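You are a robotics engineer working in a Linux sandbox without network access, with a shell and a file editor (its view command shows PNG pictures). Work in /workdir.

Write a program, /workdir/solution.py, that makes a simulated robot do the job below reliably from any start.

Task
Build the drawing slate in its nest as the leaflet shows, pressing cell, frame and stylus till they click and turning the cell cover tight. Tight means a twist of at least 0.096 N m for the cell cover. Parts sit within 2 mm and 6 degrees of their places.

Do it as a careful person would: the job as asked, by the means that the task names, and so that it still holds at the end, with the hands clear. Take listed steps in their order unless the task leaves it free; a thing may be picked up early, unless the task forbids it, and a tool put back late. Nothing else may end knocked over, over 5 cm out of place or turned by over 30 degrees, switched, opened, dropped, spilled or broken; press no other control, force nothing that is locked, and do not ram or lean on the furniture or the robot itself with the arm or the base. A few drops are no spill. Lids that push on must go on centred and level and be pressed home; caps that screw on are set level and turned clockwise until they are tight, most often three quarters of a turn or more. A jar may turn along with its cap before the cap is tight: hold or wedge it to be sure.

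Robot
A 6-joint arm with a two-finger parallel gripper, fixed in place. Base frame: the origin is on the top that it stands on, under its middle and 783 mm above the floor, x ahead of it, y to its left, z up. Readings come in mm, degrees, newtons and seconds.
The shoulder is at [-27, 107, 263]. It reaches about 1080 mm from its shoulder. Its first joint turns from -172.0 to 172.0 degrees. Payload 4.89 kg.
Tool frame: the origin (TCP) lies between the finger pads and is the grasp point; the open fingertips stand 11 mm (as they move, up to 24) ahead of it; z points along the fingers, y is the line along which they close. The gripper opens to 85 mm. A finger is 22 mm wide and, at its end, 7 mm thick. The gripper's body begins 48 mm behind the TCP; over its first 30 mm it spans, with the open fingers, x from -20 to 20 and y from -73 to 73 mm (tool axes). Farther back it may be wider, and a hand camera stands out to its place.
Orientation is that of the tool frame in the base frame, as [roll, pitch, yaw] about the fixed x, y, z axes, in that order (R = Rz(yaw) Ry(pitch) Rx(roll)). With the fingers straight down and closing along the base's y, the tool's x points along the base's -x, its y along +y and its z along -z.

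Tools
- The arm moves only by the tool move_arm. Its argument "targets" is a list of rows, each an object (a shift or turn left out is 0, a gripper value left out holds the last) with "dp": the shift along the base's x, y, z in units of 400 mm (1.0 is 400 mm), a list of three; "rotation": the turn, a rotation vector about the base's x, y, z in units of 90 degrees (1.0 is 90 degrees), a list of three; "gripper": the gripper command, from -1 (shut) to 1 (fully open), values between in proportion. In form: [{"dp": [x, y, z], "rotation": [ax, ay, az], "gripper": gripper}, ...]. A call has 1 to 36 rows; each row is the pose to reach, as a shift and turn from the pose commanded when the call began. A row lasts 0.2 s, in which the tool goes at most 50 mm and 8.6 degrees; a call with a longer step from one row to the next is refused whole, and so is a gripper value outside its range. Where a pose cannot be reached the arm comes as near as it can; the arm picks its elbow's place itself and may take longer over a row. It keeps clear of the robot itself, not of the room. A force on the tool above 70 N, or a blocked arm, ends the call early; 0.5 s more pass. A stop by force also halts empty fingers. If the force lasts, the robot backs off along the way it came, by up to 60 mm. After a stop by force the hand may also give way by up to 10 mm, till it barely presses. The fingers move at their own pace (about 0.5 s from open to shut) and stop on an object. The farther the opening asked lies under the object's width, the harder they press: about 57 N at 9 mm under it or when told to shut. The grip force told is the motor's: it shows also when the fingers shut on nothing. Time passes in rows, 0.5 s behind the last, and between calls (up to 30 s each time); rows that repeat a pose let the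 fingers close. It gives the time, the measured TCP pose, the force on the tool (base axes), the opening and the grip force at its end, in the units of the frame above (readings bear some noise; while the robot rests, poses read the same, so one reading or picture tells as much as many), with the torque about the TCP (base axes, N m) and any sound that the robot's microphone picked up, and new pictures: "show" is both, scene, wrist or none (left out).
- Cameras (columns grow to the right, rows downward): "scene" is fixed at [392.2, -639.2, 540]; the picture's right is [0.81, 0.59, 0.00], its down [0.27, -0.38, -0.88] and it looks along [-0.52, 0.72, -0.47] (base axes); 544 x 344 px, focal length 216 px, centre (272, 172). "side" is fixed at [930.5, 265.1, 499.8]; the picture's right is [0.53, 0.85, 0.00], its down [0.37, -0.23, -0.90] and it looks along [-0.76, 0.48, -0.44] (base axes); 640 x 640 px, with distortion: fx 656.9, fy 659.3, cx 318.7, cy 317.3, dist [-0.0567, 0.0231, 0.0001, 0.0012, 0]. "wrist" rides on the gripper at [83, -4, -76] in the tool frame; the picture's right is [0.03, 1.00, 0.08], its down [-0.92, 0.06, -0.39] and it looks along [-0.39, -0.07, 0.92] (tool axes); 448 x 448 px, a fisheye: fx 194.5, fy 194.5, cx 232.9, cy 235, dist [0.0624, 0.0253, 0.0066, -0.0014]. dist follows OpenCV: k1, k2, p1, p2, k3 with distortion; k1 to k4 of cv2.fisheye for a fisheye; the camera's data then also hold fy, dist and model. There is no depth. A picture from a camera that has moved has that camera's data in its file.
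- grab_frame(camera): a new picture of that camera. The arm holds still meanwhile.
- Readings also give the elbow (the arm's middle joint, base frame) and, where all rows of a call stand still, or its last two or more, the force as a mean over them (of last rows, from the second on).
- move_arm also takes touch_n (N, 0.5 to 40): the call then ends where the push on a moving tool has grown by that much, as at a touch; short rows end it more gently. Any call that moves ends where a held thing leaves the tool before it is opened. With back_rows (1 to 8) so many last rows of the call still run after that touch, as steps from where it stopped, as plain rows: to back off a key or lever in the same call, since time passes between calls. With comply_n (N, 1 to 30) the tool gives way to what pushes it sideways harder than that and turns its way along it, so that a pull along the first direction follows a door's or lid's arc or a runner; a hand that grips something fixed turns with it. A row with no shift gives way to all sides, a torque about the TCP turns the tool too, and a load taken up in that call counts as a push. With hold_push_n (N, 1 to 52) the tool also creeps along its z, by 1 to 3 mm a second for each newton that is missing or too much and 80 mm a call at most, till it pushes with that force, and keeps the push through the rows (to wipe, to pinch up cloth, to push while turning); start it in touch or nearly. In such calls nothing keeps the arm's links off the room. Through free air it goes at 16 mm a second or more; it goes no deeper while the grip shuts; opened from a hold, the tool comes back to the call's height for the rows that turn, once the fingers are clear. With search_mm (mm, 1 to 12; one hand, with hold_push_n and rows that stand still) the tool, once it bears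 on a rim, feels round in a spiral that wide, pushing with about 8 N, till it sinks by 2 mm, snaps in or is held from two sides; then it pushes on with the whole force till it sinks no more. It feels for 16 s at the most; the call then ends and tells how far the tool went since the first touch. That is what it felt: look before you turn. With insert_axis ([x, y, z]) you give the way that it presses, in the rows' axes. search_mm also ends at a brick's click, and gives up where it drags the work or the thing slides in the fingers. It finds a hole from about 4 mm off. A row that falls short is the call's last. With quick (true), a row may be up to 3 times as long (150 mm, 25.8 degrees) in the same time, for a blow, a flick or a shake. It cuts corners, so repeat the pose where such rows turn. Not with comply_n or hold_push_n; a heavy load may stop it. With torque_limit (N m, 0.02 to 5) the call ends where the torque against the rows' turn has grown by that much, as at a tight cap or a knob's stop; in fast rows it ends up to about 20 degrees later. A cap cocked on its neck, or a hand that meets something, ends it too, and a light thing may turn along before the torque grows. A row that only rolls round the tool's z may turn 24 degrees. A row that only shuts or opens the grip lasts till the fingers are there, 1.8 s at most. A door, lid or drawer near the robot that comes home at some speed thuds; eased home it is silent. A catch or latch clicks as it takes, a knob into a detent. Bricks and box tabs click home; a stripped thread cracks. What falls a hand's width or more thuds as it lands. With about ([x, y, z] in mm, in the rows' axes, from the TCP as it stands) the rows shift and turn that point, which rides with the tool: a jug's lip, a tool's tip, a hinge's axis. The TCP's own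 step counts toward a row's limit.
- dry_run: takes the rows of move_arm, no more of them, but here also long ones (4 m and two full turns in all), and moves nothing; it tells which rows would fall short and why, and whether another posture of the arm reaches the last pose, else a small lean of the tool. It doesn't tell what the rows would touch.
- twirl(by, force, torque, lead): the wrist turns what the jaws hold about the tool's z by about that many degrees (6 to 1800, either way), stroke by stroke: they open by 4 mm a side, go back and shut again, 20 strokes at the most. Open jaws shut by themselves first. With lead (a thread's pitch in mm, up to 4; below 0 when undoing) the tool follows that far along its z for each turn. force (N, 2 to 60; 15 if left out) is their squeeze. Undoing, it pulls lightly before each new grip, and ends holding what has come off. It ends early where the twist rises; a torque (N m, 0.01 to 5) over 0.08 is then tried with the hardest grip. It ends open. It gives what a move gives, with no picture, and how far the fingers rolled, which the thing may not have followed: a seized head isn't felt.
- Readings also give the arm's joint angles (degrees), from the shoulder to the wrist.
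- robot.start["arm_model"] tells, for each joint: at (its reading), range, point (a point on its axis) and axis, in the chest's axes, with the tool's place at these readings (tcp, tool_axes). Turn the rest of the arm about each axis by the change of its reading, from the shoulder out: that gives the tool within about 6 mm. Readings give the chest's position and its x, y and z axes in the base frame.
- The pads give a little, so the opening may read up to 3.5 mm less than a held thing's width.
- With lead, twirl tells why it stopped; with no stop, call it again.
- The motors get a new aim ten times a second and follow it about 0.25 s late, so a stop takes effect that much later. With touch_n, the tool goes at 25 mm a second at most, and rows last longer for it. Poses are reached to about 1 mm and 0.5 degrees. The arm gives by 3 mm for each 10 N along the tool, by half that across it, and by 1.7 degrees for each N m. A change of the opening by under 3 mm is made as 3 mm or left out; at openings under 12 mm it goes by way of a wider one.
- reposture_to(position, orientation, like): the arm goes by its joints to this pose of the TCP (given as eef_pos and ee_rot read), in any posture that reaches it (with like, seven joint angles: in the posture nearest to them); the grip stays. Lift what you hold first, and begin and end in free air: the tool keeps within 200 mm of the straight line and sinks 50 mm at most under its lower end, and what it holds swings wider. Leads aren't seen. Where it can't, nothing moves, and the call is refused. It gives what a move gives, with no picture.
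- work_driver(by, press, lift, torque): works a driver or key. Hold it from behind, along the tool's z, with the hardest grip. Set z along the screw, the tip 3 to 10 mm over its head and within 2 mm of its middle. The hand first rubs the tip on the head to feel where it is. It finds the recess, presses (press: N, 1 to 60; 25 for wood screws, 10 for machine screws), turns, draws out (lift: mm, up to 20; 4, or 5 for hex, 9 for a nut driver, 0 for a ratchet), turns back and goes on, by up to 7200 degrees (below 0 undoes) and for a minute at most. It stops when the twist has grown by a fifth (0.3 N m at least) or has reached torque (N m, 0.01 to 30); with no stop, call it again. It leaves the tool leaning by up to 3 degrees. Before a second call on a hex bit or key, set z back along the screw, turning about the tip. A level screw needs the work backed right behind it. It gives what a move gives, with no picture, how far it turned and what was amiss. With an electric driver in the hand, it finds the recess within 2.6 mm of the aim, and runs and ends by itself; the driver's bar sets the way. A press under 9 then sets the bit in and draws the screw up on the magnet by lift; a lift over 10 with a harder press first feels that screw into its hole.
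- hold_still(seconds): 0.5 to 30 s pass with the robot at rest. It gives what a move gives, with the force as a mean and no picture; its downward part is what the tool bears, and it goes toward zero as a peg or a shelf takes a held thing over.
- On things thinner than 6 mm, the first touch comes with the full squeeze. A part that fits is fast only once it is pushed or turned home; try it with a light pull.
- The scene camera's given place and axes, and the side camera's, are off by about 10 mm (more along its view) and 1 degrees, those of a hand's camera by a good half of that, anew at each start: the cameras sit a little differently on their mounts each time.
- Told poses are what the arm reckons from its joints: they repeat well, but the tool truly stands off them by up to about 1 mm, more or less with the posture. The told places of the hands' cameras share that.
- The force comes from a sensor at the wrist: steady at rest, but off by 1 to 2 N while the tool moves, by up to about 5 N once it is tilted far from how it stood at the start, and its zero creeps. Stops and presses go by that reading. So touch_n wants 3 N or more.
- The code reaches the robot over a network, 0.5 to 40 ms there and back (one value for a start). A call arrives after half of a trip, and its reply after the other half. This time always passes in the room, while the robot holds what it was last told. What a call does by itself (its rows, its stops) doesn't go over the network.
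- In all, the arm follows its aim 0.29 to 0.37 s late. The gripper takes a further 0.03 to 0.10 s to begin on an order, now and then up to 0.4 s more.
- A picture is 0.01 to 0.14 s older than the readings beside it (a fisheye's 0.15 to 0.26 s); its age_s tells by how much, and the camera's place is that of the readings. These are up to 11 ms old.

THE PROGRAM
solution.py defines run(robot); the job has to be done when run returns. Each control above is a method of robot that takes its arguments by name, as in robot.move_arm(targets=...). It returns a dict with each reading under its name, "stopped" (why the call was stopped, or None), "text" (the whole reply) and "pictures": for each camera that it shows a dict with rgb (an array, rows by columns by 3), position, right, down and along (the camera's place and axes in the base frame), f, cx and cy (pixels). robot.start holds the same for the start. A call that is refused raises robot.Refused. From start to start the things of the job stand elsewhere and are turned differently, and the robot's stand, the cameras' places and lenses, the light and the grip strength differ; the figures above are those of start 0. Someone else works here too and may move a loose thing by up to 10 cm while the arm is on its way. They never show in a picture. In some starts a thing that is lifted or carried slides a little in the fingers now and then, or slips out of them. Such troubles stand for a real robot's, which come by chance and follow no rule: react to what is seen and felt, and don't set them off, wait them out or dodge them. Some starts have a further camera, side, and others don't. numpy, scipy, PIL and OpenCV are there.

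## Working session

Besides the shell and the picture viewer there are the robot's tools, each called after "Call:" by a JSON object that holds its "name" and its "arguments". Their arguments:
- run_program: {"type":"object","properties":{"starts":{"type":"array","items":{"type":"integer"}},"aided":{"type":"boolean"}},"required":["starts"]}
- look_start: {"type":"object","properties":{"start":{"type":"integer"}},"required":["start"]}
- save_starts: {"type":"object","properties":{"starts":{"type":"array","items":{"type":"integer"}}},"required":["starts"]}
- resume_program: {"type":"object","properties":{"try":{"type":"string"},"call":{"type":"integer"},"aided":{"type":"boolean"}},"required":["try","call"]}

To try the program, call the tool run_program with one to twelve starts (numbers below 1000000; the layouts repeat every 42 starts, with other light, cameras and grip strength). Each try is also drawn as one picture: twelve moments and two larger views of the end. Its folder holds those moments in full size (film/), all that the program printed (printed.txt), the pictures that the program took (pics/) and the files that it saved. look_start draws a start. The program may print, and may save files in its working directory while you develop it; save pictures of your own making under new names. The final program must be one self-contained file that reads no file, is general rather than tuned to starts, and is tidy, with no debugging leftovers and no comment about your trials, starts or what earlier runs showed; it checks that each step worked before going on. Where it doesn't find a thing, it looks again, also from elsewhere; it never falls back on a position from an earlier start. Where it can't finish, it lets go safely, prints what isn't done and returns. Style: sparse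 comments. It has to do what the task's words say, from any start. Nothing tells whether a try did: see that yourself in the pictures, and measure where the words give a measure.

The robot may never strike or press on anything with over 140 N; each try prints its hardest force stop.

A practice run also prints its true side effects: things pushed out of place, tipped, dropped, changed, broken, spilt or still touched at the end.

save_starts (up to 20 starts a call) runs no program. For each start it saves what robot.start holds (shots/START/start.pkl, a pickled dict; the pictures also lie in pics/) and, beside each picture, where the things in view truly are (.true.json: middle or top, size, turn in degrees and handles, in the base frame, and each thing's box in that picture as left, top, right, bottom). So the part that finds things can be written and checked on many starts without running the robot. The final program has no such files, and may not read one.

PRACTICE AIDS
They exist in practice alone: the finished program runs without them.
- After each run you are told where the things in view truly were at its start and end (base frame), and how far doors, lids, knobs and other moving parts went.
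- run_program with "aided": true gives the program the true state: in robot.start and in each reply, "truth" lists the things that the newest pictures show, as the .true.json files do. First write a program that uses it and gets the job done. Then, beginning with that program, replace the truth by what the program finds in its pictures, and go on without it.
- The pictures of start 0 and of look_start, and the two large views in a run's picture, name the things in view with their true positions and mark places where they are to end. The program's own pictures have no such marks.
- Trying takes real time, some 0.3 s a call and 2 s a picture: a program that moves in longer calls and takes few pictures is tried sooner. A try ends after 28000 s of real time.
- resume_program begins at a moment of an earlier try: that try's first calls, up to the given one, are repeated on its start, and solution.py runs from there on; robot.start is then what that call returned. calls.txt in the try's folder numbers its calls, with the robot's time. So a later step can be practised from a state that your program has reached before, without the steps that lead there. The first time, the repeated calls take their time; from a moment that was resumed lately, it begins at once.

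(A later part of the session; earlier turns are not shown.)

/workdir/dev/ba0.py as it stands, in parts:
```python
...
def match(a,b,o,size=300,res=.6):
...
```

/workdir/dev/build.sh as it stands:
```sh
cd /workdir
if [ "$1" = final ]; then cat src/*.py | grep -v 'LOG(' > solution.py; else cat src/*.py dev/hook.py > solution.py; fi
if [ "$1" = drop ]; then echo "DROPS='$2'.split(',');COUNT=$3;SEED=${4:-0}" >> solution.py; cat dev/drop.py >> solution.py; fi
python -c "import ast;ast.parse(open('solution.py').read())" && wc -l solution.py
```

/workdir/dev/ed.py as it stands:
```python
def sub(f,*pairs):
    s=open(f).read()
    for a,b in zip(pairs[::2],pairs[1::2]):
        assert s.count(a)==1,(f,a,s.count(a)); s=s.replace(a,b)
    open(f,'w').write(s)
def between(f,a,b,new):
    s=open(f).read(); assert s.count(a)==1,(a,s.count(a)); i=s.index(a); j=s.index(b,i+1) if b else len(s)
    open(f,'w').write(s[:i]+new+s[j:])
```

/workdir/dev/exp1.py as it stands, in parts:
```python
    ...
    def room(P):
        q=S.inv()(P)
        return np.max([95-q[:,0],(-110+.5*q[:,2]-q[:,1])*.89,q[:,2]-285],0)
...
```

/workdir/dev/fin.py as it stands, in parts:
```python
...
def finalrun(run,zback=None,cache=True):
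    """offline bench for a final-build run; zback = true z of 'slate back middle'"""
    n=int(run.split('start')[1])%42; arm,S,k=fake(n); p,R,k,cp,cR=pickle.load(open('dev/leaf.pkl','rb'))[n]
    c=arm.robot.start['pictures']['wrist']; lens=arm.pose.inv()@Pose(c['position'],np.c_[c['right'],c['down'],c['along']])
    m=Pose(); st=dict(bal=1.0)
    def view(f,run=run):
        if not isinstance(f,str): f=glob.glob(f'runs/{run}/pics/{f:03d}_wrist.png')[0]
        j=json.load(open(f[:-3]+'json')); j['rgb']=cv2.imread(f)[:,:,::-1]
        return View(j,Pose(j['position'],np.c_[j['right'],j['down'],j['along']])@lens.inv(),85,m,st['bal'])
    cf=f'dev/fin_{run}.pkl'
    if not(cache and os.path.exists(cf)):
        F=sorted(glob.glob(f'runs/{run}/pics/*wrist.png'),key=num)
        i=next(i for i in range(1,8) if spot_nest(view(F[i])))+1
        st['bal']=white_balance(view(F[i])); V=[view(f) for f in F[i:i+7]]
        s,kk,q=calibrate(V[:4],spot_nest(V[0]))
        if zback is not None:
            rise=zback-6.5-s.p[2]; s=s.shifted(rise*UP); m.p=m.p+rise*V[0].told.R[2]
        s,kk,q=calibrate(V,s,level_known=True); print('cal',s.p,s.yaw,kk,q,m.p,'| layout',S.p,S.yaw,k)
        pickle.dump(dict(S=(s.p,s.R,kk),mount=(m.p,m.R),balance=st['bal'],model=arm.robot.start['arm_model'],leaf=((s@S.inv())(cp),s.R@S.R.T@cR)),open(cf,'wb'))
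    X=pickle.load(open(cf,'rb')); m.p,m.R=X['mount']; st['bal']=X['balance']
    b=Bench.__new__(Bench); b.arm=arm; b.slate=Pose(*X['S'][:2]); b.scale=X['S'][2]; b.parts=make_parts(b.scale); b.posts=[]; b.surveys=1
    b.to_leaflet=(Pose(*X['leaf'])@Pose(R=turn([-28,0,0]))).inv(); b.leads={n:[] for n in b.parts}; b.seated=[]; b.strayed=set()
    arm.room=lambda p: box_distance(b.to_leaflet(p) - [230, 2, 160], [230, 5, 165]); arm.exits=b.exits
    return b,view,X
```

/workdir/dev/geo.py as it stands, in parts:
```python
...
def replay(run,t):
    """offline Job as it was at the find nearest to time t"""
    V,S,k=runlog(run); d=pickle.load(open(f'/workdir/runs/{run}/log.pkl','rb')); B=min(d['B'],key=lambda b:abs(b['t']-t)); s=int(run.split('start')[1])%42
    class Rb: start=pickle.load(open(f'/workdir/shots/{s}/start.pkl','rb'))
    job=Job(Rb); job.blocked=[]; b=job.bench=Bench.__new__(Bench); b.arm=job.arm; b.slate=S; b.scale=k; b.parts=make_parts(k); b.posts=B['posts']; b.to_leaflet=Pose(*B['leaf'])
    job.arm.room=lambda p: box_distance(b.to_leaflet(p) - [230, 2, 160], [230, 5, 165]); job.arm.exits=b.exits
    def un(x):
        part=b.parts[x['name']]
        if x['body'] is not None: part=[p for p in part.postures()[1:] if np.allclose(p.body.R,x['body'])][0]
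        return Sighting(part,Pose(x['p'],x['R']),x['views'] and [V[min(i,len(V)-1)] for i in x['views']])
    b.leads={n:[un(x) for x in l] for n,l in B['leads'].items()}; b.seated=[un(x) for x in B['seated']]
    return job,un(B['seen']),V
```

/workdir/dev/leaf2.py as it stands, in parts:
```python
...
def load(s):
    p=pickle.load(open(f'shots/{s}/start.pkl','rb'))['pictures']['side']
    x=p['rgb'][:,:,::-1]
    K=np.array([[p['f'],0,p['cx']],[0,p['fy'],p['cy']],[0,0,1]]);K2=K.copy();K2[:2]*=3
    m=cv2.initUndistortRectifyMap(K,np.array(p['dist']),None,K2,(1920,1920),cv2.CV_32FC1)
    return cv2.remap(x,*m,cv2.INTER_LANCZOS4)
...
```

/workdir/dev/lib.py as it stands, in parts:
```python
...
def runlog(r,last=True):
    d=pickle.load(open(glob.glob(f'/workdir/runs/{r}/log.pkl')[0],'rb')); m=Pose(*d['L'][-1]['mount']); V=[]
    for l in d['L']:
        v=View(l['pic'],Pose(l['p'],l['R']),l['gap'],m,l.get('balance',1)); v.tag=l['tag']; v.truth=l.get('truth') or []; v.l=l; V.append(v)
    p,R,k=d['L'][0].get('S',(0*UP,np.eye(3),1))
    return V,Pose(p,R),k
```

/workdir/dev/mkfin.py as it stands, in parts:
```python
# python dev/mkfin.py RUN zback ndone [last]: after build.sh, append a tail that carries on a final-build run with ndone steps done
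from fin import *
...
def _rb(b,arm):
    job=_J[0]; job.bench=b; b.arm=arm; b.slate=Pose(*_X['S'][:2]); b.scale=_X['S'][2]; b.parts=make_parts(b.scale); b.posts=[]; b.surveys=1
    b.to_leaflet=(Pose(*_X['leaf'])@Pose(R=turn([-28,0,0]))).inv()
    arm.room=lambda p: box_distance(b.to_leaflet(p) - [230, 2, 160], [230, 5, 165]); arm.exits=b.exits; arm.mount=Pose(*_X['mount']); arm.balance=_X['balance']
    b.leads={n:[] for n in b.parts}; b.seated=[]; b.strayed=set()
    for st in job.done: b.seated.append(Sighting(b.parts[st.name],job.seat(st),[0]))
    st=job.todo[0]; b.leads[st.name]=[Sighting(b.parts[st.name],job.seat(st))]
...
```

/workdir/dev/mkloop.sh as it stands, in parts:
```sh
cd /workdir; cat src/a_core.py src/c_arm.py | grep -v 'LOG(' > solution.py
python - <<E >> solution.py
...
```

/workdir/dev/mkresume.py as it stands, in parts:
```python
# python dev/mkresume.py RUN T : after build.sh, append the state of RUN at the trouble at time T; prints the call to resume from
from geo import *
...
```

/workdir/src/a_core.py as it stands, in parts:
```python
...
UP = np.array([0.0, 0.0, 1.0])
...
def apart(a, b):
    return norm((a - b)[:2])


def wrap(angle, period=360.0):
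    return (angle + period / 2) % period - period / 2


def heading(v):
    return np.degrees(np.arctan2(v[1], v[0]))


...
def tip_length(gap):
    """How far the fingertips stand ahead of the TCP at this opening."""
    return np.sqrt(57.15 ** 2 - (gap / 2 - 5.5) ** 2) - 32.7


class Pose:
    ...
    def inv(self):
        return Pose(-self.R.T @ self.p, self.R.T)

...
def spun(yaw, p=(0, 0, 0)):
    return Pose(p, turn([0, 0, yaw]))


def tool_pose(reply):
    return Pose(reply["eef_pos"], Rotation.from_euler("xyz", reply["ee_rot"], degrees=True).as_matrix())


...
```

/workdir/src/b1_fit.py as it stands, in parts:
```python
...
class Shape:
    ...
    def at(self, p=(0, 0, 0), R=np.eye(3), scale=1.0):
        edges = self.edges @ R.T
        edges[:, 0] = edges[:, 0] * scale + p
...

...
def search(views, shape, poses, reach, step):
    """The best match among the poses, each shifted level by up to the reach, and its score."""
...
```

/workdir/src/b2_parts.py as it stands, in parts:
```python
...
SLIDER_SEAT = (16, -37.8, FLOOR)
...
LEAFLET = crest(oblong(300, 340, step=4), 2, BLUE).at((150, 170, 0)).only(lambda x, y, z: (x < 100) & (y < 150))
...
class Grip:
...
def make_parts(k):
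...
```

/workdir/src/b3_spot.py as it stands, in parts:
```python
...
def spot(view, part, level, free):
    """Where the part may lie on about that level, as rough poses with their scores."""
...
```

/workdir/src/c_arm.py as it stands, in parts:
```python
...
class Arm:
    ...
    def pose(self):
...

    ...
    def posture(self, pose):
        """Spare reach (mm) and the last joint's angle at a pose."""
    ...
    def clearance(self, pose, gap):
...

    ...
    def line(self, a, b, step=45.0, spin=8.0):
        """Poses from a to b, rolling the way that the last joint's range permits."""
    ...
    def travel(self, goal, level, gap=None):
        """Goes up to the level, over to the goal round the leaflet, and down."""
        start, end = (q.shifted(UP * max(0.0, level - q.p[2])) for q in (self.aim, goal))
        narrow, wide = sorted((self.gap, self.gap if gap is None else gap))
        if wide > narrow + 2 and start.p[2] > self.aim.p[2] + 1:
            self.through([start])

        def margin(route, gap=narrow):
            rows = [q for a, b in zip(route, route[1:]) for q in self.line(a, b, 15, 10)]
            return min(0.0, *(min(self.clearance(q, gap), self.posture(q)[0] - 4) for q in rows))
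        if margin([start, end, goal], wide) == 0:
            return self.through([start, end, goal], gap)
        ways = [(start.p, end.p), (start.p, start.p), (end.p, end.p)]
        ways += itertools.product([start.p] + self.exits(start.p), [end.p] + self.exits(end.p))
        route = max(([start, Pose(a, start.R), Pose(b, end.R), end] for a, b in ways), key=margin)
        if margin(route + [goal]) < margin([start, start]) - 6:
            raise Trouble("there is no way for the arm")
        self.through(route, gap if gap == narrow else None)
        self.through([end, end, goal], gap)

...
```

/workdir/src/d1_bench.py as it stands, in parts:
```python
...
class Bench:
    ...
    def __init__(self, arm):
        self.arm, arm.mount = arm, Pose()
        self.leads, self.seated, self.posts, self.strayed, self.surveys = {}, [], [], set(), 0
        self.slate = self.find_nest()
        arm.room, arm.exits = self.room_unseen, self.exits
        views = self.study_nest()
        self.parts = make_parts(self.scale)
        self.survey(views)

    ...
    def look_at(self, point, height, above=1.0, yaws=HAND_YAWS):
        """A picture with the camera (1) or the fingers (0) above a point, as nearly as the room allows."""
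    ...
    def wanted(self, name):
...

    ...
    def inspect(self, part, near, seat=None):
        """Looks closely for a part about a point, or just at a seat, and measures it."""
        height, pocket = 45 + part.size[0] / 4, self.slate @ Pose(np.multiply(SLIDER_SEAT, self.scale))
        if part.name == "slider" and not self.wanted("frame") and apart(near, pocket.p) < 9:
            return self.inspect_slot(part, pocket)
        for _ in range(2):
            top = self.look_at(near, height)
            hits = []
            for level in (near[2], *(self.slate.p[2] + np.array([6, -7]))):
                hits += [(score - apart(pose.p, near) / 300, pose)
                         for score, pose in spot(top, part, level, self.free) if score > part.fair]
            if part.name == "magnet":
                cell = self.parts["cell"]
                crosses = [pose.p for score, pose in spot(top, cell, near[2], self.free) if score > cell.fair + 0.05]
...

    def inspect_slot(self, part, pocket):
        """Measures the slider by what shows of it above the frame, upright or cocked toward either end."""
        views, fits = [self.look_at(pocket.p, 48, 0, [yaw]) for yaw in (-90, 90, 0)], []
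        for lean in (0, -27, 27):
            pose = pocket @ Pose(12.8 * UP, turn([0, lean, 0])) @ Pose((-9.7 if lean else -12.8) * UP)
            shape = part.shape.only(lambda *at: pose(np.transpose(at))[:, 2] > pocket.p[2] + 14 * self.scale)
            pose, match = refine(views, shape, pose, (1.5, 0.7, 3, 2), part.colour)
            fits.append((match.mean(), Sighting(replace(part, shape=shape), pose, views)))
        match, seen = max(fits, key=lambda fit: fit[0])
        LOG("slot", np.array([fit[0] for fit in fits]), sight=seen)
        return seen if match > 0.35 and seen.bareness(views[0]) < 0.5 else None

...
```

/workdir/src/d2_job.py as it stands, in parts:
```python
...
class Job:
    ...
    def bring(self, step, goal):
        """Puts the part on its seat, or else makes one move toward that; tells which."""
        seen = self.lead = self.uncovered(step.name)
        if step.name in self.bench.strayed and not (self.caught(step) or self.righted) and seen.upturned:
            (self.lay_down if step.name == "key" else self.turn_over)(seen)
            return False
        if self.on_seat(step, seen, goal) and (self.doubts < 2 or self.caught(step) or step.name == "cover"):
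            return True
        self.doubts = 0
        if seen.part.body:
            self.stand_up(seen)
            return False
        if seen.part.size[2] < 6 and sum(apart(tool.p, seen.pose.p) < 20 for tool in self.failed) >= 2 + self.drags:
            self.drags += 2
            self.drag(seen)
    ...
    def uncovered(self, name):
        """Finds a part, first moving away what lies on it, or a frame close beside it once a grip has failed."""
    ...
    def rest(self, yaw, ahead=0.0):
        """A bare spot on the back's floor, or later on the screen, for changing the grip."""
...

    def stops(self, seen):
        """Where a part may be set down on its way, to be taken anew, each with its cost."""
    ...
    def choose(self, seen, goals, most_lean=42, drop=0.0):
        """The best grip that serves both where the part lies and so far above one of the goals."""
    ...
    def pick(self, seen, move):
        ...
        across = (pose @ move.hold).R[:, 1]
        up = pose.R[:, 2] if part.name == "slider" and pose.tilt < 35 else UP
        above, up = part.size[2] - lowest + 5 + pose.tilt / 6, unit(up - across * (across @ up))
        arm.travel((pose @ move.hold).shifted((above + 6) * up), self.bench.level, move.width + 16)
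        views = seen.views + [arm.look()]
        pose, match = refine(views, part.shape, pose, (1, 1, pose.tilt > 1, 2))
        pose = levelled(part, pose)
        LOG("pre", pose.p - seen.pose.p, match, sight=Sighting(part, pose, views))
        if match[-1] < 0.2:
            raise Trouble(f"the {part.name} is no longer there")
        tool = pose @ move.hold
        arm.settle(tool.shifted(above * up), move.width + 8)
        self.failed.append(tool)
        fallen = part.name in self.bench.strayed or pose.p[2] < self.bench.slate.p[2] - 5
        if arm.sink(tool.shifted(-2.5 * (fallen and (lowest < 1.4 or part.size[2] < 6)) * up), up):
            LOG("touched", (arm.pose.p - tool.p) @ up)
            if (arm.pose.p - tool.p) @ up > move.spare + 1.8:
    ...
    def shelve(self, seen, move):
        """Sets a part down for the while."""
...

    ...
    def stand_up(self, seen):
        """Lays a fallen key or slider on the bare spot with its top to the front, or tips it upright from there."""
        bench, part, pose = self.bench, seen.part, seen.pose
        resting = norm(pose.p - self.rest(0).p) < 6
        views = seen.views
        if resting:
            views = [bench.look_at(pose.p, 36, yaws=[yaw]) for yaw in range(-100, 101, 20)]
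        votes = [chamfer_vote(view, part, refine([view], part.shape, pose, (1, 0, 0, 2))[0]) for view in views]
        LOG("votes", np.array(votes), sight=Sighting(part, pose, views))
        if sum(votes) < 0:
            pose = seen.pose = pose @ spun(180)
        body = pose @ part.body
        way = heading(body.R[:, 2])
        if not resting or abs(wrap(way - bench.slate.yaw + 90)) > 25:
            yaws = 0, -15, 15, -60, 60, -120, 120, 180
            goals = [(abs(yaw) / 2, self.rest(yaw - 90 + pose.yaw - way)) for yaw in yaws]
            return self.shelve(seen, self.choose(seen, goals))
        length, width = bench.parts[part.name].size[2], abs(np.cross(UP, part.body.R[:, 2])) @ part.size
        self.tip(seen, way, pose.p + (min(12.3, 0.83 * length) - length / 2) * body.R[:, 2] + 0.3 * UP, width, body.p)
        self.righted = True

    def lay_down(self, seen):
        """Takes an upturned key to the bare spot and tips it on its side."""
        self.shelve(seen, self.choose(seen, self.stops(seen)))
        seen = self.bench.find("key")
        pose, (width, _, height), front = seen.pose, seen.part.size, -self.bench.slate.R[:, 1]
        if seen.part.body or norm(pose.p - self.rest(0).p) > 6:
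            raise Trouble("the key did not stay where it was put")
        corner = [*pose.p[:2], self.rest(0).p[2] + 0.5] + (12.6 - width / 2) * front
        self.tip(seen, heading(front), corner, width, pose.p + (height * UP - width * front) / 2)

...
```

```bash
cd /workdir && cat > dev/t.py <<'E'
from fin import *
b,view,X=finalrun('102_start12616',13); arm=b.arm
F=sorted(glob.glob('runs/102_start12616/pics/*wrist.png'),key=num)[2:16]
beyond=[b.slate@spun(yaw,(118,-85,-8)) for yaw in range(-8,9,2)]
c,s=search([view(f) for f in F],LEAFLET,beyond,30,2); print('own',b.slate.inv()(c.p),wrap(c.yaw-b.slate.yaw),s)
V,S,k=runlog('111_start12616')
for a,z in ((0,5),(8,10),(13,15),(18,23),(26,31),(34,36),(47,52),(52,59)):
    c,s=search(V[a:z],LEAFLET,[b.slate@spun(yaw,(106,-84,-8)) for yaw in range(-4,5,1)],10,1); print(a,z,b.slate.inv()(c.p),round(wrap(c.yaw-b.slate.yaw)),round(s,2))
d=pickle.load(open('runs/111_start12616/log.pkl','rb'))
for i,c in enumerate(d['C']):
    q=tool_pose(c); cl=arm.clearance(q,c['finger_gap'])
    if c['time']<1310 and (cl<12 and (i<100 or i>160) or np.hypot(*c['ft_force'][:2])>2.5): print(i,c['time'],b.slate.inv()(q.p).round(),round(180-q.tilt),round(wrap(q.yaw+180-b.slate.yaw)),round(c['finger_gap']),'cl',round(cl,1),c['ft_force'])
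E
python dev/t.py | cut -c1-140 | head -60
```

```text
own [104.05 -87.34  -8.03] 0.0 0.6590186692774278
0 5 [104.1  -88.05  -8.01] 1 0.59
8 10 [101.12 -89.12  -8.01] -2 0.61
13 15 [100.24 -94.14  -8.02] -3 0.42
18 23 [104.98 -83.02  -8.  ] 0 0.57
26 31 [103.17 -91.07  -8.01] -1 0.55
34 36 [ 99.25 -94.17  -8.02] -3 0.42
47 52 [103.1  -88.07  -8.01] 0 0.52
52 59 [107.24 -93.97  -8.  ] 2 0.55
0 914.2 [56. 16. 60.] 0 120 34 cl 4.9 [-0.6, -0.1, -0.1]
3 924.5 [51. 17. 60.] 10 28 85 cl 11.9 [-1.1, -0.7, 0.0]
8 937.0 [63. -1. 60.] 10 131 85 cl 8.1 [-0.8, -0.4, 0.0]
9 939.3 [69. -5. 69.] 12 136 31 cl 5.7 [-0.6, -1.1, -0.1]
10 941.1 [69. -5. 63.] 12 136 23 cl 5.9 [-0.9, -1.0, 0.2]
11 942.8 [69. -5. 63.] 12 136 23 cl 6.0 [-0.6, -0.7, 0.3]
12 944.5 [69. -5. 63.] 12 136 23 cl 6.1 [-0.5, -0.9, 0.2]
13 947.5 [68. -5. 47.] 12 136 23 cl 5.1 [-0.6, -1.2, 0.9]
14 949.0 [68. -5. 47.] 12 136 14 cl 5.1 [-0.9, -1.2, 0.7]
15 950.8 [69. -5. 59.] 12 136 14 cl 6.1 [-1.1, -1.0, 0.3]
25 979.3 [-19. -19.  62.] 55 -90 30 cl 57.0 [-2.1, 1.4, -0.4]
28 984.5 [-19. -19.  56.] 55 -90 22 cl 56.9 [-2.1, 1.5, 0.1]
29 986.3 [-19. -19.  56.] 55 -90 22 cl 56.7 [-2.1, 1.5, -0.4]
33 993.6 [-18. -19.  35.] 55 -90 22 cl 53.4 [-2.4, 1.8, 6.9]
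69 1078.4 [ 58. -27.  39.] 1 -24 86 cl 5.5 [-3.3, -2.4, 6.8]
70 1080.9 [37.  0. 57.] 1 -4 85 cl 0.6 [-0.8, -0.1, 0.3]
71 1082.6 [37.  2. 36.] 0 -4 85 cl 0.4 [-0.3, -0.9, 0.5]
72 1085.5 [57. 29. 60.] 0 16 85 cl -0.2 [-0.7, -0.7, 0.4]
73 1087.2 [57. 29. 36.] 0 16 85 cl 2.5 [-1.1, -0.8, 0.5]
80 1106.6 [-21. -18.  56.] 55 -89 23 cl 57.0 [-1.7, 2.0, -0.3]
161 1299.8 [ 54. -19.  59.] 0 -30 0 cl 7.8 [-0.2, 0.6, -0.2]
```

```bash
cd /workdir && cat > dev/t.py <<'E'
from fin import *
b,view,X=finalrun('102_start12616',13); arm=b.arm
d=pickle.load(open('runs/111_start12616/log.pkl','rb'))
print([i for i,l in enumerate(d['L'][:60]) if any('leaflet' in t['name'] for t in l['truth'] or [])])
prev=None
for i,c in enumerate(d['C']):
    q=tool_pose(c); cl=arm.clearance(q,c['finger_gap'])
    if 1268<c['time']<1330 or c['time']<936: print(i,c['time'],c['n'],b.slate.inv()(q.p).round(),round(180-q.tilt),round(wrap(q.yaw+180-b.slate.yaw)),round(c['finger_gap']),'cl',round(cl,1),c['ft_force'],(c['stopped'] or '')[:30],c['heard'] or '')
E
python dev/t.py | cut -c1-240 | head -60
```

```text
[0, 1, 2, 3, 4, 5, 6, 7, 8, 9, 10, 11, 12, 13, 14, 15, 16, 17, 18, 19, 20, 21, 22, 23, 24, 25, 26, 27, 28, 31, 32, 33, 34, 35, 36, 37, 38, 39, 40, 41, 42, 43, 44, 45, 46, 47, 48, 49, 50, 51, 52, 53, 54, 55, 56, 57, 58, 59]
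0 914.2 3 [56. 16. 60.] 0 120 34 cl 4.9 [-0.6, -0.1, -0.1]  
1 917.4 12 [ 54. 100.  60.] 0 88 34 cl 12.5 [-1.0, -0.6, 0.1]  
2 919.5 5 [ 54. 100.  52.] 0 88 85 cl 12.2 [-0.7, 0.0, 0.7]  
3 924.5 15 [51. 17. 60.] 10 28 85 cl 11.9 [-1.1, -0.7, 0.0]  
4 926.2 5 [51. 17. 52.] 10 28 85 cl 13.2 [-0.4, -0.8, 0.8]  
5 929.6 12 [33. 64. 55.] 0 85 85 cl 27.0 [-0.8, -0.4, 0.5]  
6 931.9 7 [36. 63. 49.] 0 100 85 cl 18.8 [-0.5, -0.5, 0.6]  
7 934.7 9 [63. -1. 49.] 10 131 85 cl 13.0 [-1.3, -0.8, 0.4]  
148 1268.2 14 [  74. -100.   60.] 0 -80 20 cl 16.4 [0.1, -0.4, 0.2]  
149 1270.4 5 [  74. -100.   49.] 0 -80 85 cl 15.0 [-0.5, -0.5, 0.4]  
150 1274.2 14 [ 55. -19.  60.] 0 -35 85 cl 4.2 [-0.6, -0.9, 0.4]  
151 1276.0 5 [ 55. -19.  48.] 0 -35 85 cl 7.3 [-0.5, 0.1, -0.1]  
152 1280.8 18 [ 50. -18.  59.] 10 40 85 cl 7.9 [-0.9, -1.2, -0.1]  
153 1282.6 5 [ 50. -18.  48.] 10 40 85 cl 6.3 [-0.1, -1.3, -0.1]  
154 1284.5 3 [ 50. -18.  60.] 10 40 85 cl 8.1 [-0.6, -0.2, 0.1]  
155 1289.1 17 [ 55. -18.  60.] 0 -30 0 cl 7.7 [-0.5, -0.2, 0.2]  
156 1290.8 5 [ 55. -19.  54.] 0 -30 0 cl 7.8 [-0.6, -0.1, -0.1]  
157 1293.6 10 [ 55. -18.  46.] 0 -30 0 cl 5.6 [0.2, -0.3, 1.1] stopped in row 10: the force o 
158 1295.5 6 [ 55. -18.  46.] 0 -30 0 cl 5.6 [0.1, -0.6, 3.1]  
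159 1297.5 6 [ 55. -18.  46.] 0 -30 0 cl 5.6 [0.1, -0.4, 3.2]  
160 1298.4 1 [ 55. -18.  56.] 0 -30 0 cl 8.4 [-0.1, 0.4, -0.3]  
161 1299.8 3 [ 54. -19.  59.] 0 -30 0 cl 7.8 [-0.2, 0.6, -0.2]  
162 1304.0 17 [ 36. -64.  60.] 0 -108 0 cl 13.4 [0.0, -0.2, 0.1]  
163 1306.3 5 [ 36. -64.  52.] 0 -108 85 cl 14.2 [-0.2, -0.6, -0.2]  
164 1311.2 15 [51. 17. 60.] 10 -48 85 cl 16.2 [-0.5, -0.8, 0.1]  
165 1312.9 5 [51. 17. 52.] 10 -48 85 cl 15.1 [-0.4, -0.4, -0.1]  
166 1316.3 12 [  49. -101.   60.] 0 -80 85 cl 24.0 [-0.5, -0.2, 0.0]  
167 1318.0 5 [  49. -101.   55.] 0 -80 85 cl 21.9 [-0.6, -0.2, 0.3]  
168 1320.5 8 [ 35. -65.  52.] 0 -108 85 cl 14.3 [-0.5, -0.2, 0.5]  
169 1325.4 15 [51. 17. 59.] 10 -48 85 cl 15.9 [-0.2, -1.1, -0.3]  
170 1327.1 5 [51. 17. 52.] 10 -48 85 cl 15.0 [-0.8, -0.9, 0.1]  
171 1328.8 3 [51. 17. 60.] 10 -48 85 cl 15.9 [-0.8, -1.1, 0.1]  
```

```bash
cd /workdir && cat > dev/t.py <<'E'
from fin import *
b,view,X=finalrun('102_start12616',13); arm=b.arm
d=pickle.load(open('runs/111_start12616/log.pkl','rb')); C=d['C']
def through(poses,gap=None,step=45):
    for a,c in zip([arm.aim]+poses,poses):
        print('  leg to',b.slate.inv()(c.p).round(),round(wrap(c.yaw+180-b.slate.yaw)),len(arm.line(a,c)),[round(arm.clearance(q,85),1).item() for q in arm.line(a,c,15,10)],'fine',round(min(arm.clearance(q,85) for q in arm.line(a,c,2,1)),1))
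    arm.aim=poses[-1]
arm.through=through
for i,j in ((165,167),(163,165),(168,170),(4,5)):
    print(i,j); arm.reply=C[i]; arm.aim=tool_pose(C[i]); arm.travel(tool_pose(C[j]),b.level,85)
E
python dev/t.py | cut -c1-240 | head -60
```

```text
165 167
  leg to [51. 17. 60.] -48 1 [16.2] fine 15.3
  leg to [  49. -101.   60.] -48 3 [16.6, 7.5, 1.4, 0.1, 0.8, 1.9, 5.4, 13.9] fine 0.1
  leg to [  49. -101.   60.] -80 5 [14.4, 16.6, 20.0, 24.2] fine 13.8
  leg to [  49. -101.   60.] -80 1 [24.2] fine 24.2
  leg to [  49. -101.   60.] -80 1 [24.2] fine 24.2
  leg to [  49. -101.   60.] -80 1 [24.2] fine 24.2
  leg to [  49. -101.   55.] -80 1 [21.9] fine 21.9
163 165
  leg to [ 36. -64.  60.] -108 1 [13.6] fine 13.6
  leg to [ 36. -64.  60.] -108 1 [13.6] fine 13.6
  leg to [ 36. -64.  60.] -48 9 [13.3, 9.2, 6.6, 5.9, 7.7, 10.7, 15.6] fine 5.9
  leg to [51. 17. 60.] -48 2 [12.1, 9.5, 9.1, 12.5, 19.0, 16.2] fine 8.8
  leg to [51. 17. 60.] -48 1 [16.2] fine 16.2
  leg to [51. 17. 60.] -48 1 [16.2] fine 16.2
  leg to [51. 17. 52.] -48 1 [15.1] fine 15.1
168 170
  leg to [ 35. -65.  60.] -108 1 [13.7] fine 13.7
  leg to [ 35. -65.  60.] -108 1 [13.7] fine 13.7
  leg to [ 35. -65.  60.] -48 9 [13.7, 9.6, 6.9, 6.3, 7.9, 11.0, 15.9] fine 6.2
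  leg to [51. 17. 60.] -48 2 [12.3, 9.7, 9.1, 12.5, 18.8, 16.1] fine 8.9
  leg to [51. 17. 60.] -48 1 [16.1] fine 16.1
  leg to [51. 17. 60.] -48 1 [16.1] fine 16.1
  leg to [51. 17. 52.] -48 1 [15.0] fine 15.0
4 5
  leg to [51. 17. 60.] 28 1 [12.1] fine 12.1
  leg to [33. 64. 60.] 85 8 [7.9, 3.3, 1.0, 4.2, 11.8, 22.0, 27.0] fine 1.0
  leg to [33. 64. 55.] 85 1 [27.0] fine 27.0
```

```bash
cd /workdir && cat > dev/t.py <<'E'
import glob,pickle
out=[]
for f in sorted(glob.glob('runs/06[45]_*/log.pkl')+glob.glob('runs/101_*/log.pkl')):
    d=pickle.load(open(f,'rb')); T=[]
    for i,l in enumerate(d['L']):
        t=[(*t['centre'][:2],t['yaw']) for t in l['truth'] or [] if 'leaflet' in t['name']]
        if t and (not T or t[0]!=T[-1][1]): T.append((i,t[0]))
    if len(T)>1: print(f,T)
    out.append(len(T))
print(len(out),out)
E
python dev/t.py
```

```text
36 [1, 1, 1, 1, 1, 1, 1, 1, 1, 1, 1, 1, 1, 1, 1, 1, 1, 1, 1, 1, 1, 1, 1, 1, 1, 1, 1, 1, 1, 1, 1, 1, 1, 1, 1, 1]
```

```bash
cd /workdir && cat > dev/e.py <<'E'
from ed import *
sub('src/d1_bench.py','''        height, pocket = 45 + part.size[0] / 4, self.slate @ Pose(np.multiply(SLIDER_SEAT, self.scale))
        if part.name == "slider" and not self.wanted("frame") and apart(near, pocket.p) < 9:
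            return self.inspect_slot(part, pocket)
''','''        if self.in_slot(part, near):
            return self.inspect_slot(part, self.pocket)
        height = 45 + part.size[0] / 4
''','''    def inspect_slot(self''','''    def in_slot(self, part, point):
        return part.name == "slider" and not self.wanted("frame") and apart(point, self.pocket.p) < 9

    def inspect_slot(self''','''        self.parts = make_parts(self.scale)
''','''        self.parts, self.pocket = make_parts(self.scale), self.slate @ Pose(np.multiply(SLIDER_SEAT, self.scale))
''')
sub('src/d2_job.py','if match[-1] < 0.2:','if match[-1] < 0.2 and not self.bench.in_slot(part, pose.p):',
'''            views = [bench.look_at(pose.p, 36, yaws=[yaw]) for yaw in range(-100, 101, 20)]
''','''            height = self.rest(0).p[2] - bench.slate.p[2] + 33.5
            views = [bench.look_at(pose.p, height, yaws=[yaw]) for yaw in range(-100, 101, 20)]
''')
sub('dev/fin.py',"        pickle.dump(dict(","        c,_=search([view(f) for f in F[i:i+14]],LEAFLET,[s@spun(yaw,(118,-85,-8)) for yaw in range(-8,9,2)],30,2)\n        pickle.dump(dict(","leaf=((s@S.inv())(cp),s.R@S.R.T@cR)","leaf=(c.p,c.R)","b.posts=[];","b.posts=[]; b.pocket=b.slate@Pose(np.multiply(SLIDER_SEAT,b.scale));")
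sub('dev/mkfin.py',"b.posts=[];","b.posts=[]; b.pocket=b.slate@Pose(np.multiply(SLIDER_SEAT,b.scale));")
sub('dev/mkresume.py',"b.posts=B['posts'];","b.posts=B['posts']; b.pocket=b.slate@Pose(np.multiply(SLIDER_SEAT,b.scale));")
sub('dev/geo.py',"b.posts=B['posts'];","b.posts=B['posts']; b.pocket=b.slate@Pose(np.multiply(SLIDER_SEAT,b.scale));")
E
python dev/e.py && rm dev/fin_*.pkl && sh dev/build.sh && python dev/mkfin.py 102_start12616 12.5 8 9
```

```text
1837 solution.py
cal [ -2.85 783.48   6.  ] 88.60761945819112 1.0460120572792928 0.6631490980237764 [-5.25 -5.57 -2.21] | layout [ -2.62 783.59   6.16] 88.23264941618623 1.0518820431878764
```

Call:
{"name": "resume_program", "arguments": {"try": "102_start12616", "call": 488, "aided": true}}

```text
start 12616: the program ran to its end; ended at 1631 s after 378 calls; force stops 0; side effects: none; picture: runs/112_start12616/film.png
truly, at the start (base frame, mm): round magnet middle [145.0, 920.0, 13.0], turned 73.0 degrees; round magnet middle [140.0, 813.0, 13.0], turned -79.0 degrees; slate circuit board middle [70.0, 593.0, 14.0], turned -117.0 degrees; erase key middle [76.0, 684.0, 4.0], turned 89.0 degrees; lock slider middle [114.0, 666.0, 6.0], turned -116.0 degrees; screen panel middle [68.0, 477.0, 14.0], turned -84.0 degrees; coin cell middle [137.0, 705.0, 12.0], turned -85.0 degrees; slate frame middle [-98.0, 457.0, 12.0], turned 124.0 degrees; cell cover middle [197.0, 835.0, 4.0], turned 166.0 degrees; stylus middle [0.0, 636.0, 8.0], turned 65.0 degrees; slate parts board middle [31.0, 523.0, 7.0], turned 86.0 degrees
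truly, at the end (base frame, mm): erase key middle [17.0, 838.0, 21.0], turned 16.0 degrees; lock slider middle [37.0, 799.0, 17.0], turned -92.0 degrees; screen panel middle [-4.0, 764.0, 17.0], turned -92.0 degrees; slate frame middle [-3.0, 783.0, 22.0], turned 89.0 degrees; cell cover middle [-18.0, 839.0, 27.0], turned 115.0 degrees; stylus middle [0.0, 636.0, 8.0], turned 65.0 degrees; slate back middle [-3.0, 783.0, 13.0], turned 89.0 degrees; small parts board middle [142.0, 835.0, 4.0], turned 89.0 degrees; slate leaflet middle [-1.0, 1096.0, 129.0], turned 91.0 degrees; slate parts board middle [31.0, 523.0, 7.0], turned 86.0 degrees; battery middle [-302.0, 940.0, 7.0], turned -97.0 degrees; front shell middle [-315.0, 897.0, 8.0], turned 81.0 degrees; battery middle [-281.0, 612.0, 7.0], turned -88.0 degrees; toy handle number three middle [-313.0, 942.0, 4.0], turned -97.0 degrees; toy handle number two middle [-292.0, 611.0, 4.0], turned -88.0 degrees; battery lead middle [-339.0, 925.0, 14.0]
Trying the key again: it is no longer in its seat.
Trying the slider again: it is no longer in its seat.
troubles 2
```

```bash
cd /workdir && grep -v -E "twist|brisk| pre |choose|stroke|turned" $(ls -d runs/* | tail -1)/log.txt | cut -c1-130 | head -80
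```

```text
  925 #1 inspect cover [56.25 16.78 15.79] -15.71 0.00 [0.8 0.47] False | err [-0.27 0.16 -0.21] -0.00 tilt 0
  925 #1 CHECK cover [0.81 0.57 1.04] -15.71 0.11
  929 #2 TROUBLE key gone from its seat 0.47
  934 #4 inspect key [67.25 -3.99 18.08] -88.36 0.00 [0.81 0.7 ] False | err [-0.24 -0.34 1.55] -0.00 tilt 180
  952 #6 grip [-0.21 -0. 0.58] -0.34 20.90 | hand [-6.27 0.17 -2.55] -84 tilt 180
  965 #7 shelved [-0.3 0.21 1.19] | hand [-6.57 0.33 -3.02] -85 tilt 180
  977 #9 inspect key [-18.89 0.39 14.73] -134.12 0.00 [0.92 0.8 ] False | err [ 0.29 -0.36 1.35] 0.00 tilt 180
  998 #10 touched -0.72
 1002 #11 grip [1.22 0. 2.65] -0.34 20.90 | hand [-3.7 -0.4 -0.74] -9 tilt 180
 1014 #12 shelved [-0.16 -0.26 2.95] | hand [-2.57 -0.38 -0.74] -94 tilt 90
 1026 #14 inspect key [-22.48 6.33 12.91] 87.17 0.00 [0.78 0.89] True | err [ 0.27 0.19 -0.73] 88.77 tilt 90
 1026 #14 votes [0.48 0.66] | err [ 0.27 0.19 -0.73] 88.77 tilt 90
 1048 #16 grip [-0.44 0. 0.52] 0.06 21.90 | hand [ 0.28 0.09 -4.22] 90 tilt 90
 1061 #17 shelved [-0.81 -0.53 -0.55] | hand [ 0.33 -0.17 -4.33] 89 tilt 90
 1070 #19 inspect key [-19.42 0.76 12.72] 90.62 0.00 [0.63 0.87] True | err [-0.08 0.12 -0.92] -89.77 tilt 90
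 1100 #30 votes [-0.7 -0.7 -0.53 -0.58 -0.57 -0.68 -0.58 -0.75 -0.77 -0.86 -0.81] | err [-0.08 0.12 -0.92] -89.77 tilt 90
 1116 #31 touched -1.12
 1120 #32 grip [-0.1 0. 1.46] -0.34 18.60 | hand [-3.12 0.46 -1.7 ] 89 tilt 90
 1132 #33 shelved [0.64 0.13 2.77] | hand [-2.41 0.02 -1.01] 158 tilt 0
 1144 #35 inspect key [-18.76 6.54 13.37] 1.48 0.00 [0.77 0.8 ] False | err [ 0.15 -0.09 -0.01] -0.00 tilt 0
 1196 #37 grip [ 0.55 0. -0. ] 0.06 21.70 | hand [-0.33 0.16 -3.82] -40 tilt 0
 1209 #38 carried 0.06 | hand [-0.83 0.02 -3.62] -40 tilt 0
 1221 #39 poke 0 0 [-0.33 -0.38 -5.36] slid 0.00
 1226 #40 poke 1.20 0 [ 1.14 0.13 -7.36] slid 0.00
 1231 #41 poke -1.20 0 [-1.14 -0.35 -5.26] slid 0.00
 1243 #42 poke 0 1.10 [ 0.09 0.89 -5.36] slid 0.00
 1257 #43 poke 0 -1.10 [-0.01 -0.81 -5.36] slid 0.00
 1264 #44 poke 2.50 0 [ 2.62 0.05 -8.06] slid 0.00
 1270 #45 poke -2.50 0 [-2.89 0.25 -7.86] slid 0.00
 1276 #46 poke 0 0 [ 0.42 0.1 -5.56] slid 0.50
 1298 #49 inspect key [ 55.32 -18.78 8.64] -1.69 0.11 [0.82 0.26 0.32] False | err [0.26 0.36 0.13] 0.00 tilt 0
 1298 #49 CHECK key [-0.12 0.26 -0.46] -1.69 0.00
 1312 #49 press key -0.19
 1313 #49 HEIGHT key -0.19 
 1329 #51 inspect cover [55.7 16.72 16. ] -16.21 0.00 [0.83 0.61] False | err [-0.23 -0.4 -0. ] -0.00 tilt 0
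 1329 #51 CHECK cover [0.26 0.51 1.25] -16.21 0.11
 1342 #54 inspect cover [55.57 16.81 16.09] -15.39 0.00 [0.84 0.55] False | err [-0.32 -0.52 0.09] 0.00 tilt 0
 1342 #54 CHECK cover [0.13 0.6 1.34] -15.39 0.11
 1483 #54 press cover -0.25
 1485 #54 HEIGHT cover -0.25 
 1502 #55 press slider 5.07
 1504 #55 HEIGHT slider 5.07 
 1505 #55 TROUBLE slider gone from its seat 0.00
 1512 #55 press key -0.07
 1513 #55 HEIGHT key -0.07 
 1532 #58 slot [0.36 0.49 0.38] | err [ 0.75 0.72 -0.54] -2.87 tilt 27
 1532 #58 CHECK slider [ 5.72 -0.57 4.11] -2.50 28.71
 1547 #60 grip [-2.16 -0. -0.68] 0.38 39.50 | hand [12.28 0.61 1.25] 1 tilt 20
 1551 #61 carried 0.38 | hand [12.12 -0.03 1.26] 0 tilt 9
 1564 #62 poke 0 0 [ 0.49 0.15 -4.16] slid 4.00
 1585 #65 slot [0.55 0.3 0.43] | err [ 0.28 0.22 -0.08] -0.13 tilt 0
 1585 #65 CHECK slider [-1.02 -0.21 -0.52] -0.74 0.28
 1593 #65 press slider -0.27
 1595 #65 HEIGHT slider -0.27 
 1614 #66 press key -0.27
 1616 #66 HEIGHT key -0.17 
 1623 #66 press slider -0.35
 1625 #66 HEIGHT slider -0.37 
```

```bash
cd /workdir && cat > dev/t.py <<'E'
from fin import *
b,view,X=finalrun('102_start12616',12.5); arm=b.arm
d=pickle.load(open('runs/112_start12616/log.pkl','rb')); last=None; C=d['C']
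print('corner',b.slate.inv()(X['leaf'][0]),wrap(Pose(*X['leaf']).yaw-b.slate.yaw))
for i,l in enumerate(d['L']):
    t=[t for t in l['truth'] or [] if 'leaflet' in t['name']]
    if t and t[0]['centre']!=last: print(i,{k:v for k,v in t[0].items() if k!='box'}); last=t[0]['centre']; at=i
def which(q,gap):
    finger = np.linspace([0, 42 + gap / 10, -62, 23], [0, gap / 2 + 3, tip_length(gap) - 7, 13], 5); finger[-1, 3] = 4
    balls = np.r_[arm.balls, finger, finger * [1, -1, 1, 1]]; r=arm.room(q(balls[:,:3]))-balls[:,3]; o=np.argsort(r)[:4]
    return [(balls[i].round().tolist(),round(r[i].item(),1),b.to_leaflet(q(balls[i,:3])).round().tolist()) for i in o]
def through(poses,gap=None,step=45):
    for a,c in zip([arm.aim]+poses,poses):
        Q=arm.line(a,c,2,1); q=min(Q,key=lambda q:arm.clearance(q,85))
        if len(Q)>1: print('  leg to',b.slate.inv()(c.p).round(),round(wrap(c.yaw+180-b.slate.yaw)),len(arm.line(a,c)),'fine',round(arm.clearance(q,85),1),which(q,85) if arm.clearance(q,85)<5 else '')
    arm.aim=poses[-1]
arm.through=through
L=d['L']; arm.reply=dict(C[5],finger_gap=85); arm.aim=Pose(L[at-1]['p'],L[at-1]['R']); arm.travel(Pose(L[at]['p'],L[at]['R']),b.level,85)
for i,c in enumerate(C):
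    q=tool_pose(c)
    if 1326<c['time']<1345: print(i,c['time'],c['n'],b.slate.inv()(q.p).round(),round(180-q.tilt),round(wrap(q.yaw+180-b.slate.yaw)),round(c['finger_gap']),c['ft_force'])
E
python dev/t.py | cut -c1-420
```

```text
corner [104.05 -87.34  -8.03] 0.0
0 {'name': 'slate leaflet', 'centre': [-7.0, 1094.0, 129.0], 'size': [418.0, 192.0, 264.0], 'yaw': 89.0, 'tilt': 0, 'foot_top_z': [-3.0, 261.0]}
52 {'name': 'slate leaflet', 'centre': [-1.0, 1096.0, 129.0], 'size': [418.0, 192.0, 264.0], 'yaw': 91.0, 'tilt': 0, 'foot_top_z': [-3.0, 261.0]}
  leg to [51. 17. 60.] -48 1 fine 14.0 
  leg to [ -50. -102.   60.] -80 5 fine 16.3 
  leg to [  49. -102.   60.] -80 3 fine 20.8 
  leg to [  49. -102.   55.] -80 1 fine 18.4 
168 1327.1 15 [51. 17. 59.] 10 -48 85 [-0.1, -0.7, 0.2]
169 1328.8 5 [51. 17. 51.] 10 -48 85 [-0.2, -1.2, 0.5]
170 1332.2 12 [  49. -102.   60.] 0 -80 85 [-0.4, -0.2, 0.1]
171 1333.9 5 [  49. -102.   55.] 0 -80 85 [-0.6, -0.6, 0.0]
172 1336.4 8 [ 35. -65.  52.] 0 -108 85 [-0.4, -0.5, -0.2]
173 1340.6 12 [55. 17. 60.] 0 -78 85 [-0.9, -0.7, 0.0]
174 1342.3 5 [55. 17. 52.] 0 -78 85 [-0.7, -0.5, -0.1]
175 1344.0 3 [55. 17. 60.] 0 -78 85 [-0.7, -0.3, 0.1]
```

```bash
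cd /workdir && cat > dev/e.py <<'E'
from ed import *
sub('src/c_arm.py','''            self.through([start])

''','''            self.through([start])
        berth = np.clip(min(self.clearance(q, wide) for q in (start, end, goal)) - 1, 0, 5)

''','min(self.clearance(q, gap), self.posture(q)[0] - 4)','min(self.clearance(q, gap) - berth, self.posture(q)[0] - 4)',
'margin([start, start]) - 6:','margin([start, start]) - 6 - berth:')
E
python dev/e.py && sh dev/build.sh && python dev/mkfin.py 089_start8434 8 8 9
```

```text
1838 solution.py
cal [ 663.74 -435.49    1.5 ] -40.653421263478414 0.9890469576628722 0.5664654267502893 [ 4.98  3.67 -6.24] | layout [ 663.96 -435.93    1.57] -40.19118203579637 0.9896279118782537
```

Call:
{"name": "resume_program", "arguments": {"try": "110_start8434", "call": 376, "aided": true}}

```text
start 8434: the program ran to its end; ended at 1741 s after 369 calls; force stops 0; side effects: none; picture: runs/113_start8434/film.png
truly, at the start (base frame, mm): round magnet middle [517.0, -534.0, 10.0], turned -46.0 degrees; round magnet middle [584.0, -596.0, 10.0], turned 137.0 degrees; slate circuit board middle [430.0, -347.0, 10.0], turned 138.0 degrees; erase key middle [675.0, -543.0, 0.0], turned -175.0 degrees; lock slider middle [520.0, -560.0, 9.0], turned 175.0 degrees; screen panel middle [345.0, -274.0, 10.0], turned 155.0 degrees; coin cell middle [658.0, -655.0, 9.0], turned 142.0 degrees; slate frame middle [426.0, -134.0, 7.0], turned -116.0 degrees; cell cover middle [542.0, -473.0, 1.0], turned -172.0 degrees; stylus middle [609.0, -231.0, -2.0], turned 150.0 degrees; slate parts board middle [404.0, -278.0, 3.0], turned -42.0 degrees
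truly, at the end (base frame, mm): erase key middle [692.0, -483.0, 19.0], turned 119.0 degrees; lock slider middle [651.0, -474.0, 13.0], turned 140.0 degrees; screen panel middle [650.0, -423.0, 13.0], turned 139.0 degrees; slate frame middle [664.0, -435.0, 18.0], turned -41.0 degrees; cell cover middle [714.0, -458.0, 22.0], turned -152.0 degrees; stylus middle [609.0, -231.0, -2.0], turned 150.0 degrees; slate back middle [664.0, -435.0, 8.0], turned -41.0 degrees; small parts board middle [605.0, -612.0, 1.0], turned -41.0 degrees; slate leaflet middle [926.0, -636.0, 126.0], turned -42.0 degrees; slate parts board middle [404.0, -278.0, 3.0], turned -42.0 degrees; battery middle [974.0, -302.0, 4.0], turned 134.0 degrees; front shell middle [950.0, -264.0, 4.0], turned -48.0 degrees; battery middle [705.0, -112.0, 4.0], turned 143.0 degrees; toy handle number three middle [982.0, -294.0, 0.0], turned 134.0 degrees; toy handle number two middle [712.0, -103.0, 0.0], turned 143.0 degrees; battery lead middle [985.0, -264.0, 10.0]
Trying the key again: it is no longer in its seat.
Trying the key again: something is in the way beside the key.
Trying the key again: something is in the way beside the key.
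Trying the key again: something is in the way beside the key.
Trying the key again: something is in the way beside the key.
Trying the key again: something is in the way beside the key.
Trying the key again: something is in the way beside the key.
Trying the key again: something is in the way beside the key.
Trying the key again: something is in the way beside the key.
Trying the key again: something is in the way beside the key.
Trying the key again: something is in the way beside the key.
Trying the key again: something is in the way beside the key.
Trying the key again: something is in the way beside the key.
Trying the key again: something is in the way beside the key.
Trying the key again: out of reach, approached as far as the arm can: row 25 (row 25: the arm would meet the robot's body; short by 2.0 mm and 4.0 degrees).
Stopped: the key would not go in: out of reach, approached as far as the arm can: row 25 (row 25: the arm would meet the robot's body; short by 2.0 mm and 4.0 degrees). Not done: key.
troubles 15
```

```bash
cd /workdir && grep -v -E "twist|brisk|stroke|turned|poke" $(ls -d runs/* | tail -1)/log.txt | cut -c1-130 | head -50
```

```text
  704 #2 inspect cover [53.33 15.74 14.24] -164.50 0.00 [0.78 0.24 0.66] False | err [ 0.42 0.7 -1.42] 0.00 tilt 0
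  704 #2 CHECK cover [0.91 0.41 0.3 ] -164.50 0.18
  720 #6 inspect cover [53.19 15.85 14.54] -164.49 0.00 [0.8 0.41 0.66] False | err [ 0.38 0.86 -1.13] 0.00 tilt 0
  720 #6 CHECK cover [0.77 0.52 0.59] -164.49 0.18
  840 #6 press cover -0.89
  842 #6 HEIGHT cover -0.99 
  858 #7 press slider -0.63
  860 #7 HEIGHT slider -0.63 
  868 #7 press key 3.62
  870 #7 HEIGHT key 3.62 
  871 #7 TROUBLE key gone from its seat 0.00
  881 #9 inspect key [ 51.44 -21.47 11.66] -24.02 45.37 [0.76 0.55] False | err [ 0.51 0.05 -1.46] 0.00 tilt 48
  881 #9 CHECK key [-0.98 -3.47 3.06] -24.00 45.55
  881 #9 choose 145.43 13.85 [ 0. 0. 26.9] lean 0.00 yaw 45.00
  920 #10 pre [ 0.02 -0.05 0.05] [0.74 0.57 0.64] | err [ 0.52 0.01 -1.41] -0.00 tilt 48
  936 #10 touched 10.72
  936 #10 TROUBLE key something is in the way beside the key
  951 #12 inspect key [ 54.79 -20.26 10.8 ] 11.71 31.99 [0.55 0.7 ] False | err [ 0.26 0.51 -1.4 ] 0.00 tilt 47
  951 #12 CHECK key [ 2.37 -2.26 2.2 ] 11.72 32.13
  951 #12 choose 134.14 13.85 [ 0. 0. 26.9] lean 0.00 yaw 45.00
  986 #13 pre [ 0.06 -0.03 -0.23] [0.57 0.65 0.38] | err [ 0.3 0.47 -1.62] 0.00 tilt 47
  992 #13 touched 9.24
  992 #13 TROUBLE key something is in the way beside the key
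 1004 #15 inspect key [ 52.26 -21.22 11.41] -30.92 43.79 [0.7 0.51] False | err [ 0.14 0.72 -1.6 ] 0.00 tilt 46
 1004 #15 CHECK key [-0.16 -3.22 2.8 ] -30.87 43.97
 1004 #15 choose 171.29 13.85 [ 1.06 -1.84 28.06] lean 12.00 yaw 134.96
 1044 #16 pre [-0.01 -0.02 -0.06] [0.73 0.53 0.34] | err [ 0.13 0.69 -1.65] 0.00 tilt 46
 1050 #16 touched 7.05
 1050 #16 TROUBLE key something is in the way beside the key
 1066 #18 inspect key [ 50. -13.35 11.57] 7.59 49.16 [0.54 0.64] True | err [ 0.12 0.55 -1.39] -152.07 tilt 48
 1066 #18 CHECK key [-2.42 4.65 2.96] 7.48 49.08
 1066 #18 votes [ 2.79 -7.88] | err [ 0.12 0.55 -1.39] -152.07 tilt 48
 1066 #18 choose 134.29 13.85 [ 4.22 -0. 29.11] lean 30.00 yaw 90.04
 1072 #19 pre [-0.7 0.61 0.83] [0.54 0.63 0.56] | err [-0.55 1.16 -0.56] 28.02 tilt 48
 1079 #19 touched 14.23
 1079 #19 TROUBLE key something is in the way beside the key
 1093 #21 inspect key [ 51.82 -22.33 12.12] 84.47 47.35 [0.77 0.51] False | err [ 0.42 0.13 -1.16] -0.00 tilt 50
 1093 #21 CHECK key [-0.6 -4.33 3.51] 84.53 47.53
 1093 #21 choose 171.26 13.85 [-0.55 -2.05 28.06] lean 12.00 yaw -0.04
 1130 #22 pre [ 0.07 -0.02 0.11] [0.74 0.51 0.41] | err [ 0.48 0.11 -1.03] 0.00 tilt 50
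 1143 #22 touched 21.05
 1143 #22 TROUBLE key something is in the way beside the key
 1157 #24 inspect key [ 50.99 -21.25 14.29] -23.14 46.68 [0.67 0.57] False | err [0.49 0.38 1.07] -0.00 tilt 52
 1157 #24 CHECK key [-1.43 -3.25 5.69] -23.13 46.86
 1157 #24 choose 176.20 13.85 [-4.24 -4.24 26.9 ] lean 0.00 yaw -15.00
 1194 #25 pre [ 0.01 0.03 -0.18] [0.68 0.56 0.5 ] | err [0.51 0.41 0.88] 0.00 tilt 52
 1204 #25 touched 18.31
 1204 #25 TROUBLE key something is in the way beside the key
 1218 #27 inspect key [ 54.41 -19.99 10.84] -18.64 33.31 [0.63 0.68] False | err [ 0.5 0.95 -1.45] 0.00 tilt 52
 1218 #27 CHECK key [ 1.99 -1.99 2.23] -18.58 33.46
```

```bash
cd /workdir && cat > dev/e.py <<'E'
from ed import *
sub('src/d2_job.py','''        seen = self.lead = self.uncovered(step.name)
''','''        seen = self.lead = self.uncovered(step.name)
        if step.name == "key" and seen.pose.tilt > 25:
            self.lift_out(seen)
            return False
''','''    def lay_down(self''','''    def lift_out(self, seen):
        """Pinches a key that is stuck aslant from above, across its axis, and leaves it to settle on the bare spot."""
        part, own = seen.part, seen.pose @ (seen.part.body or Pose())
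        level = spun(heading(own.R[:, 2]), seen.pose(part.size[2] / 2 * UP) - 3 * UP)
        aslant = level.inv() @ seen.pose
        grips = [Grip(UP, yaw, max(part.size), 2.5, abs(yaw)) for yaw in range(-30, 31, 15)]
        seen.part, seen.pose = replace(part, shape=part.shape.at(aslant.p, aslant.R), grips=grips, period=360), level
        self.shelve(seen, self.choose(seen, self.stops(seen), 18))

    def lay_down(self''')
E
python dev/e.py && sh dev/build.sh && python dev/mkfin.py 089_start8434 8 8 9
```

```text
1850 solution.py
```

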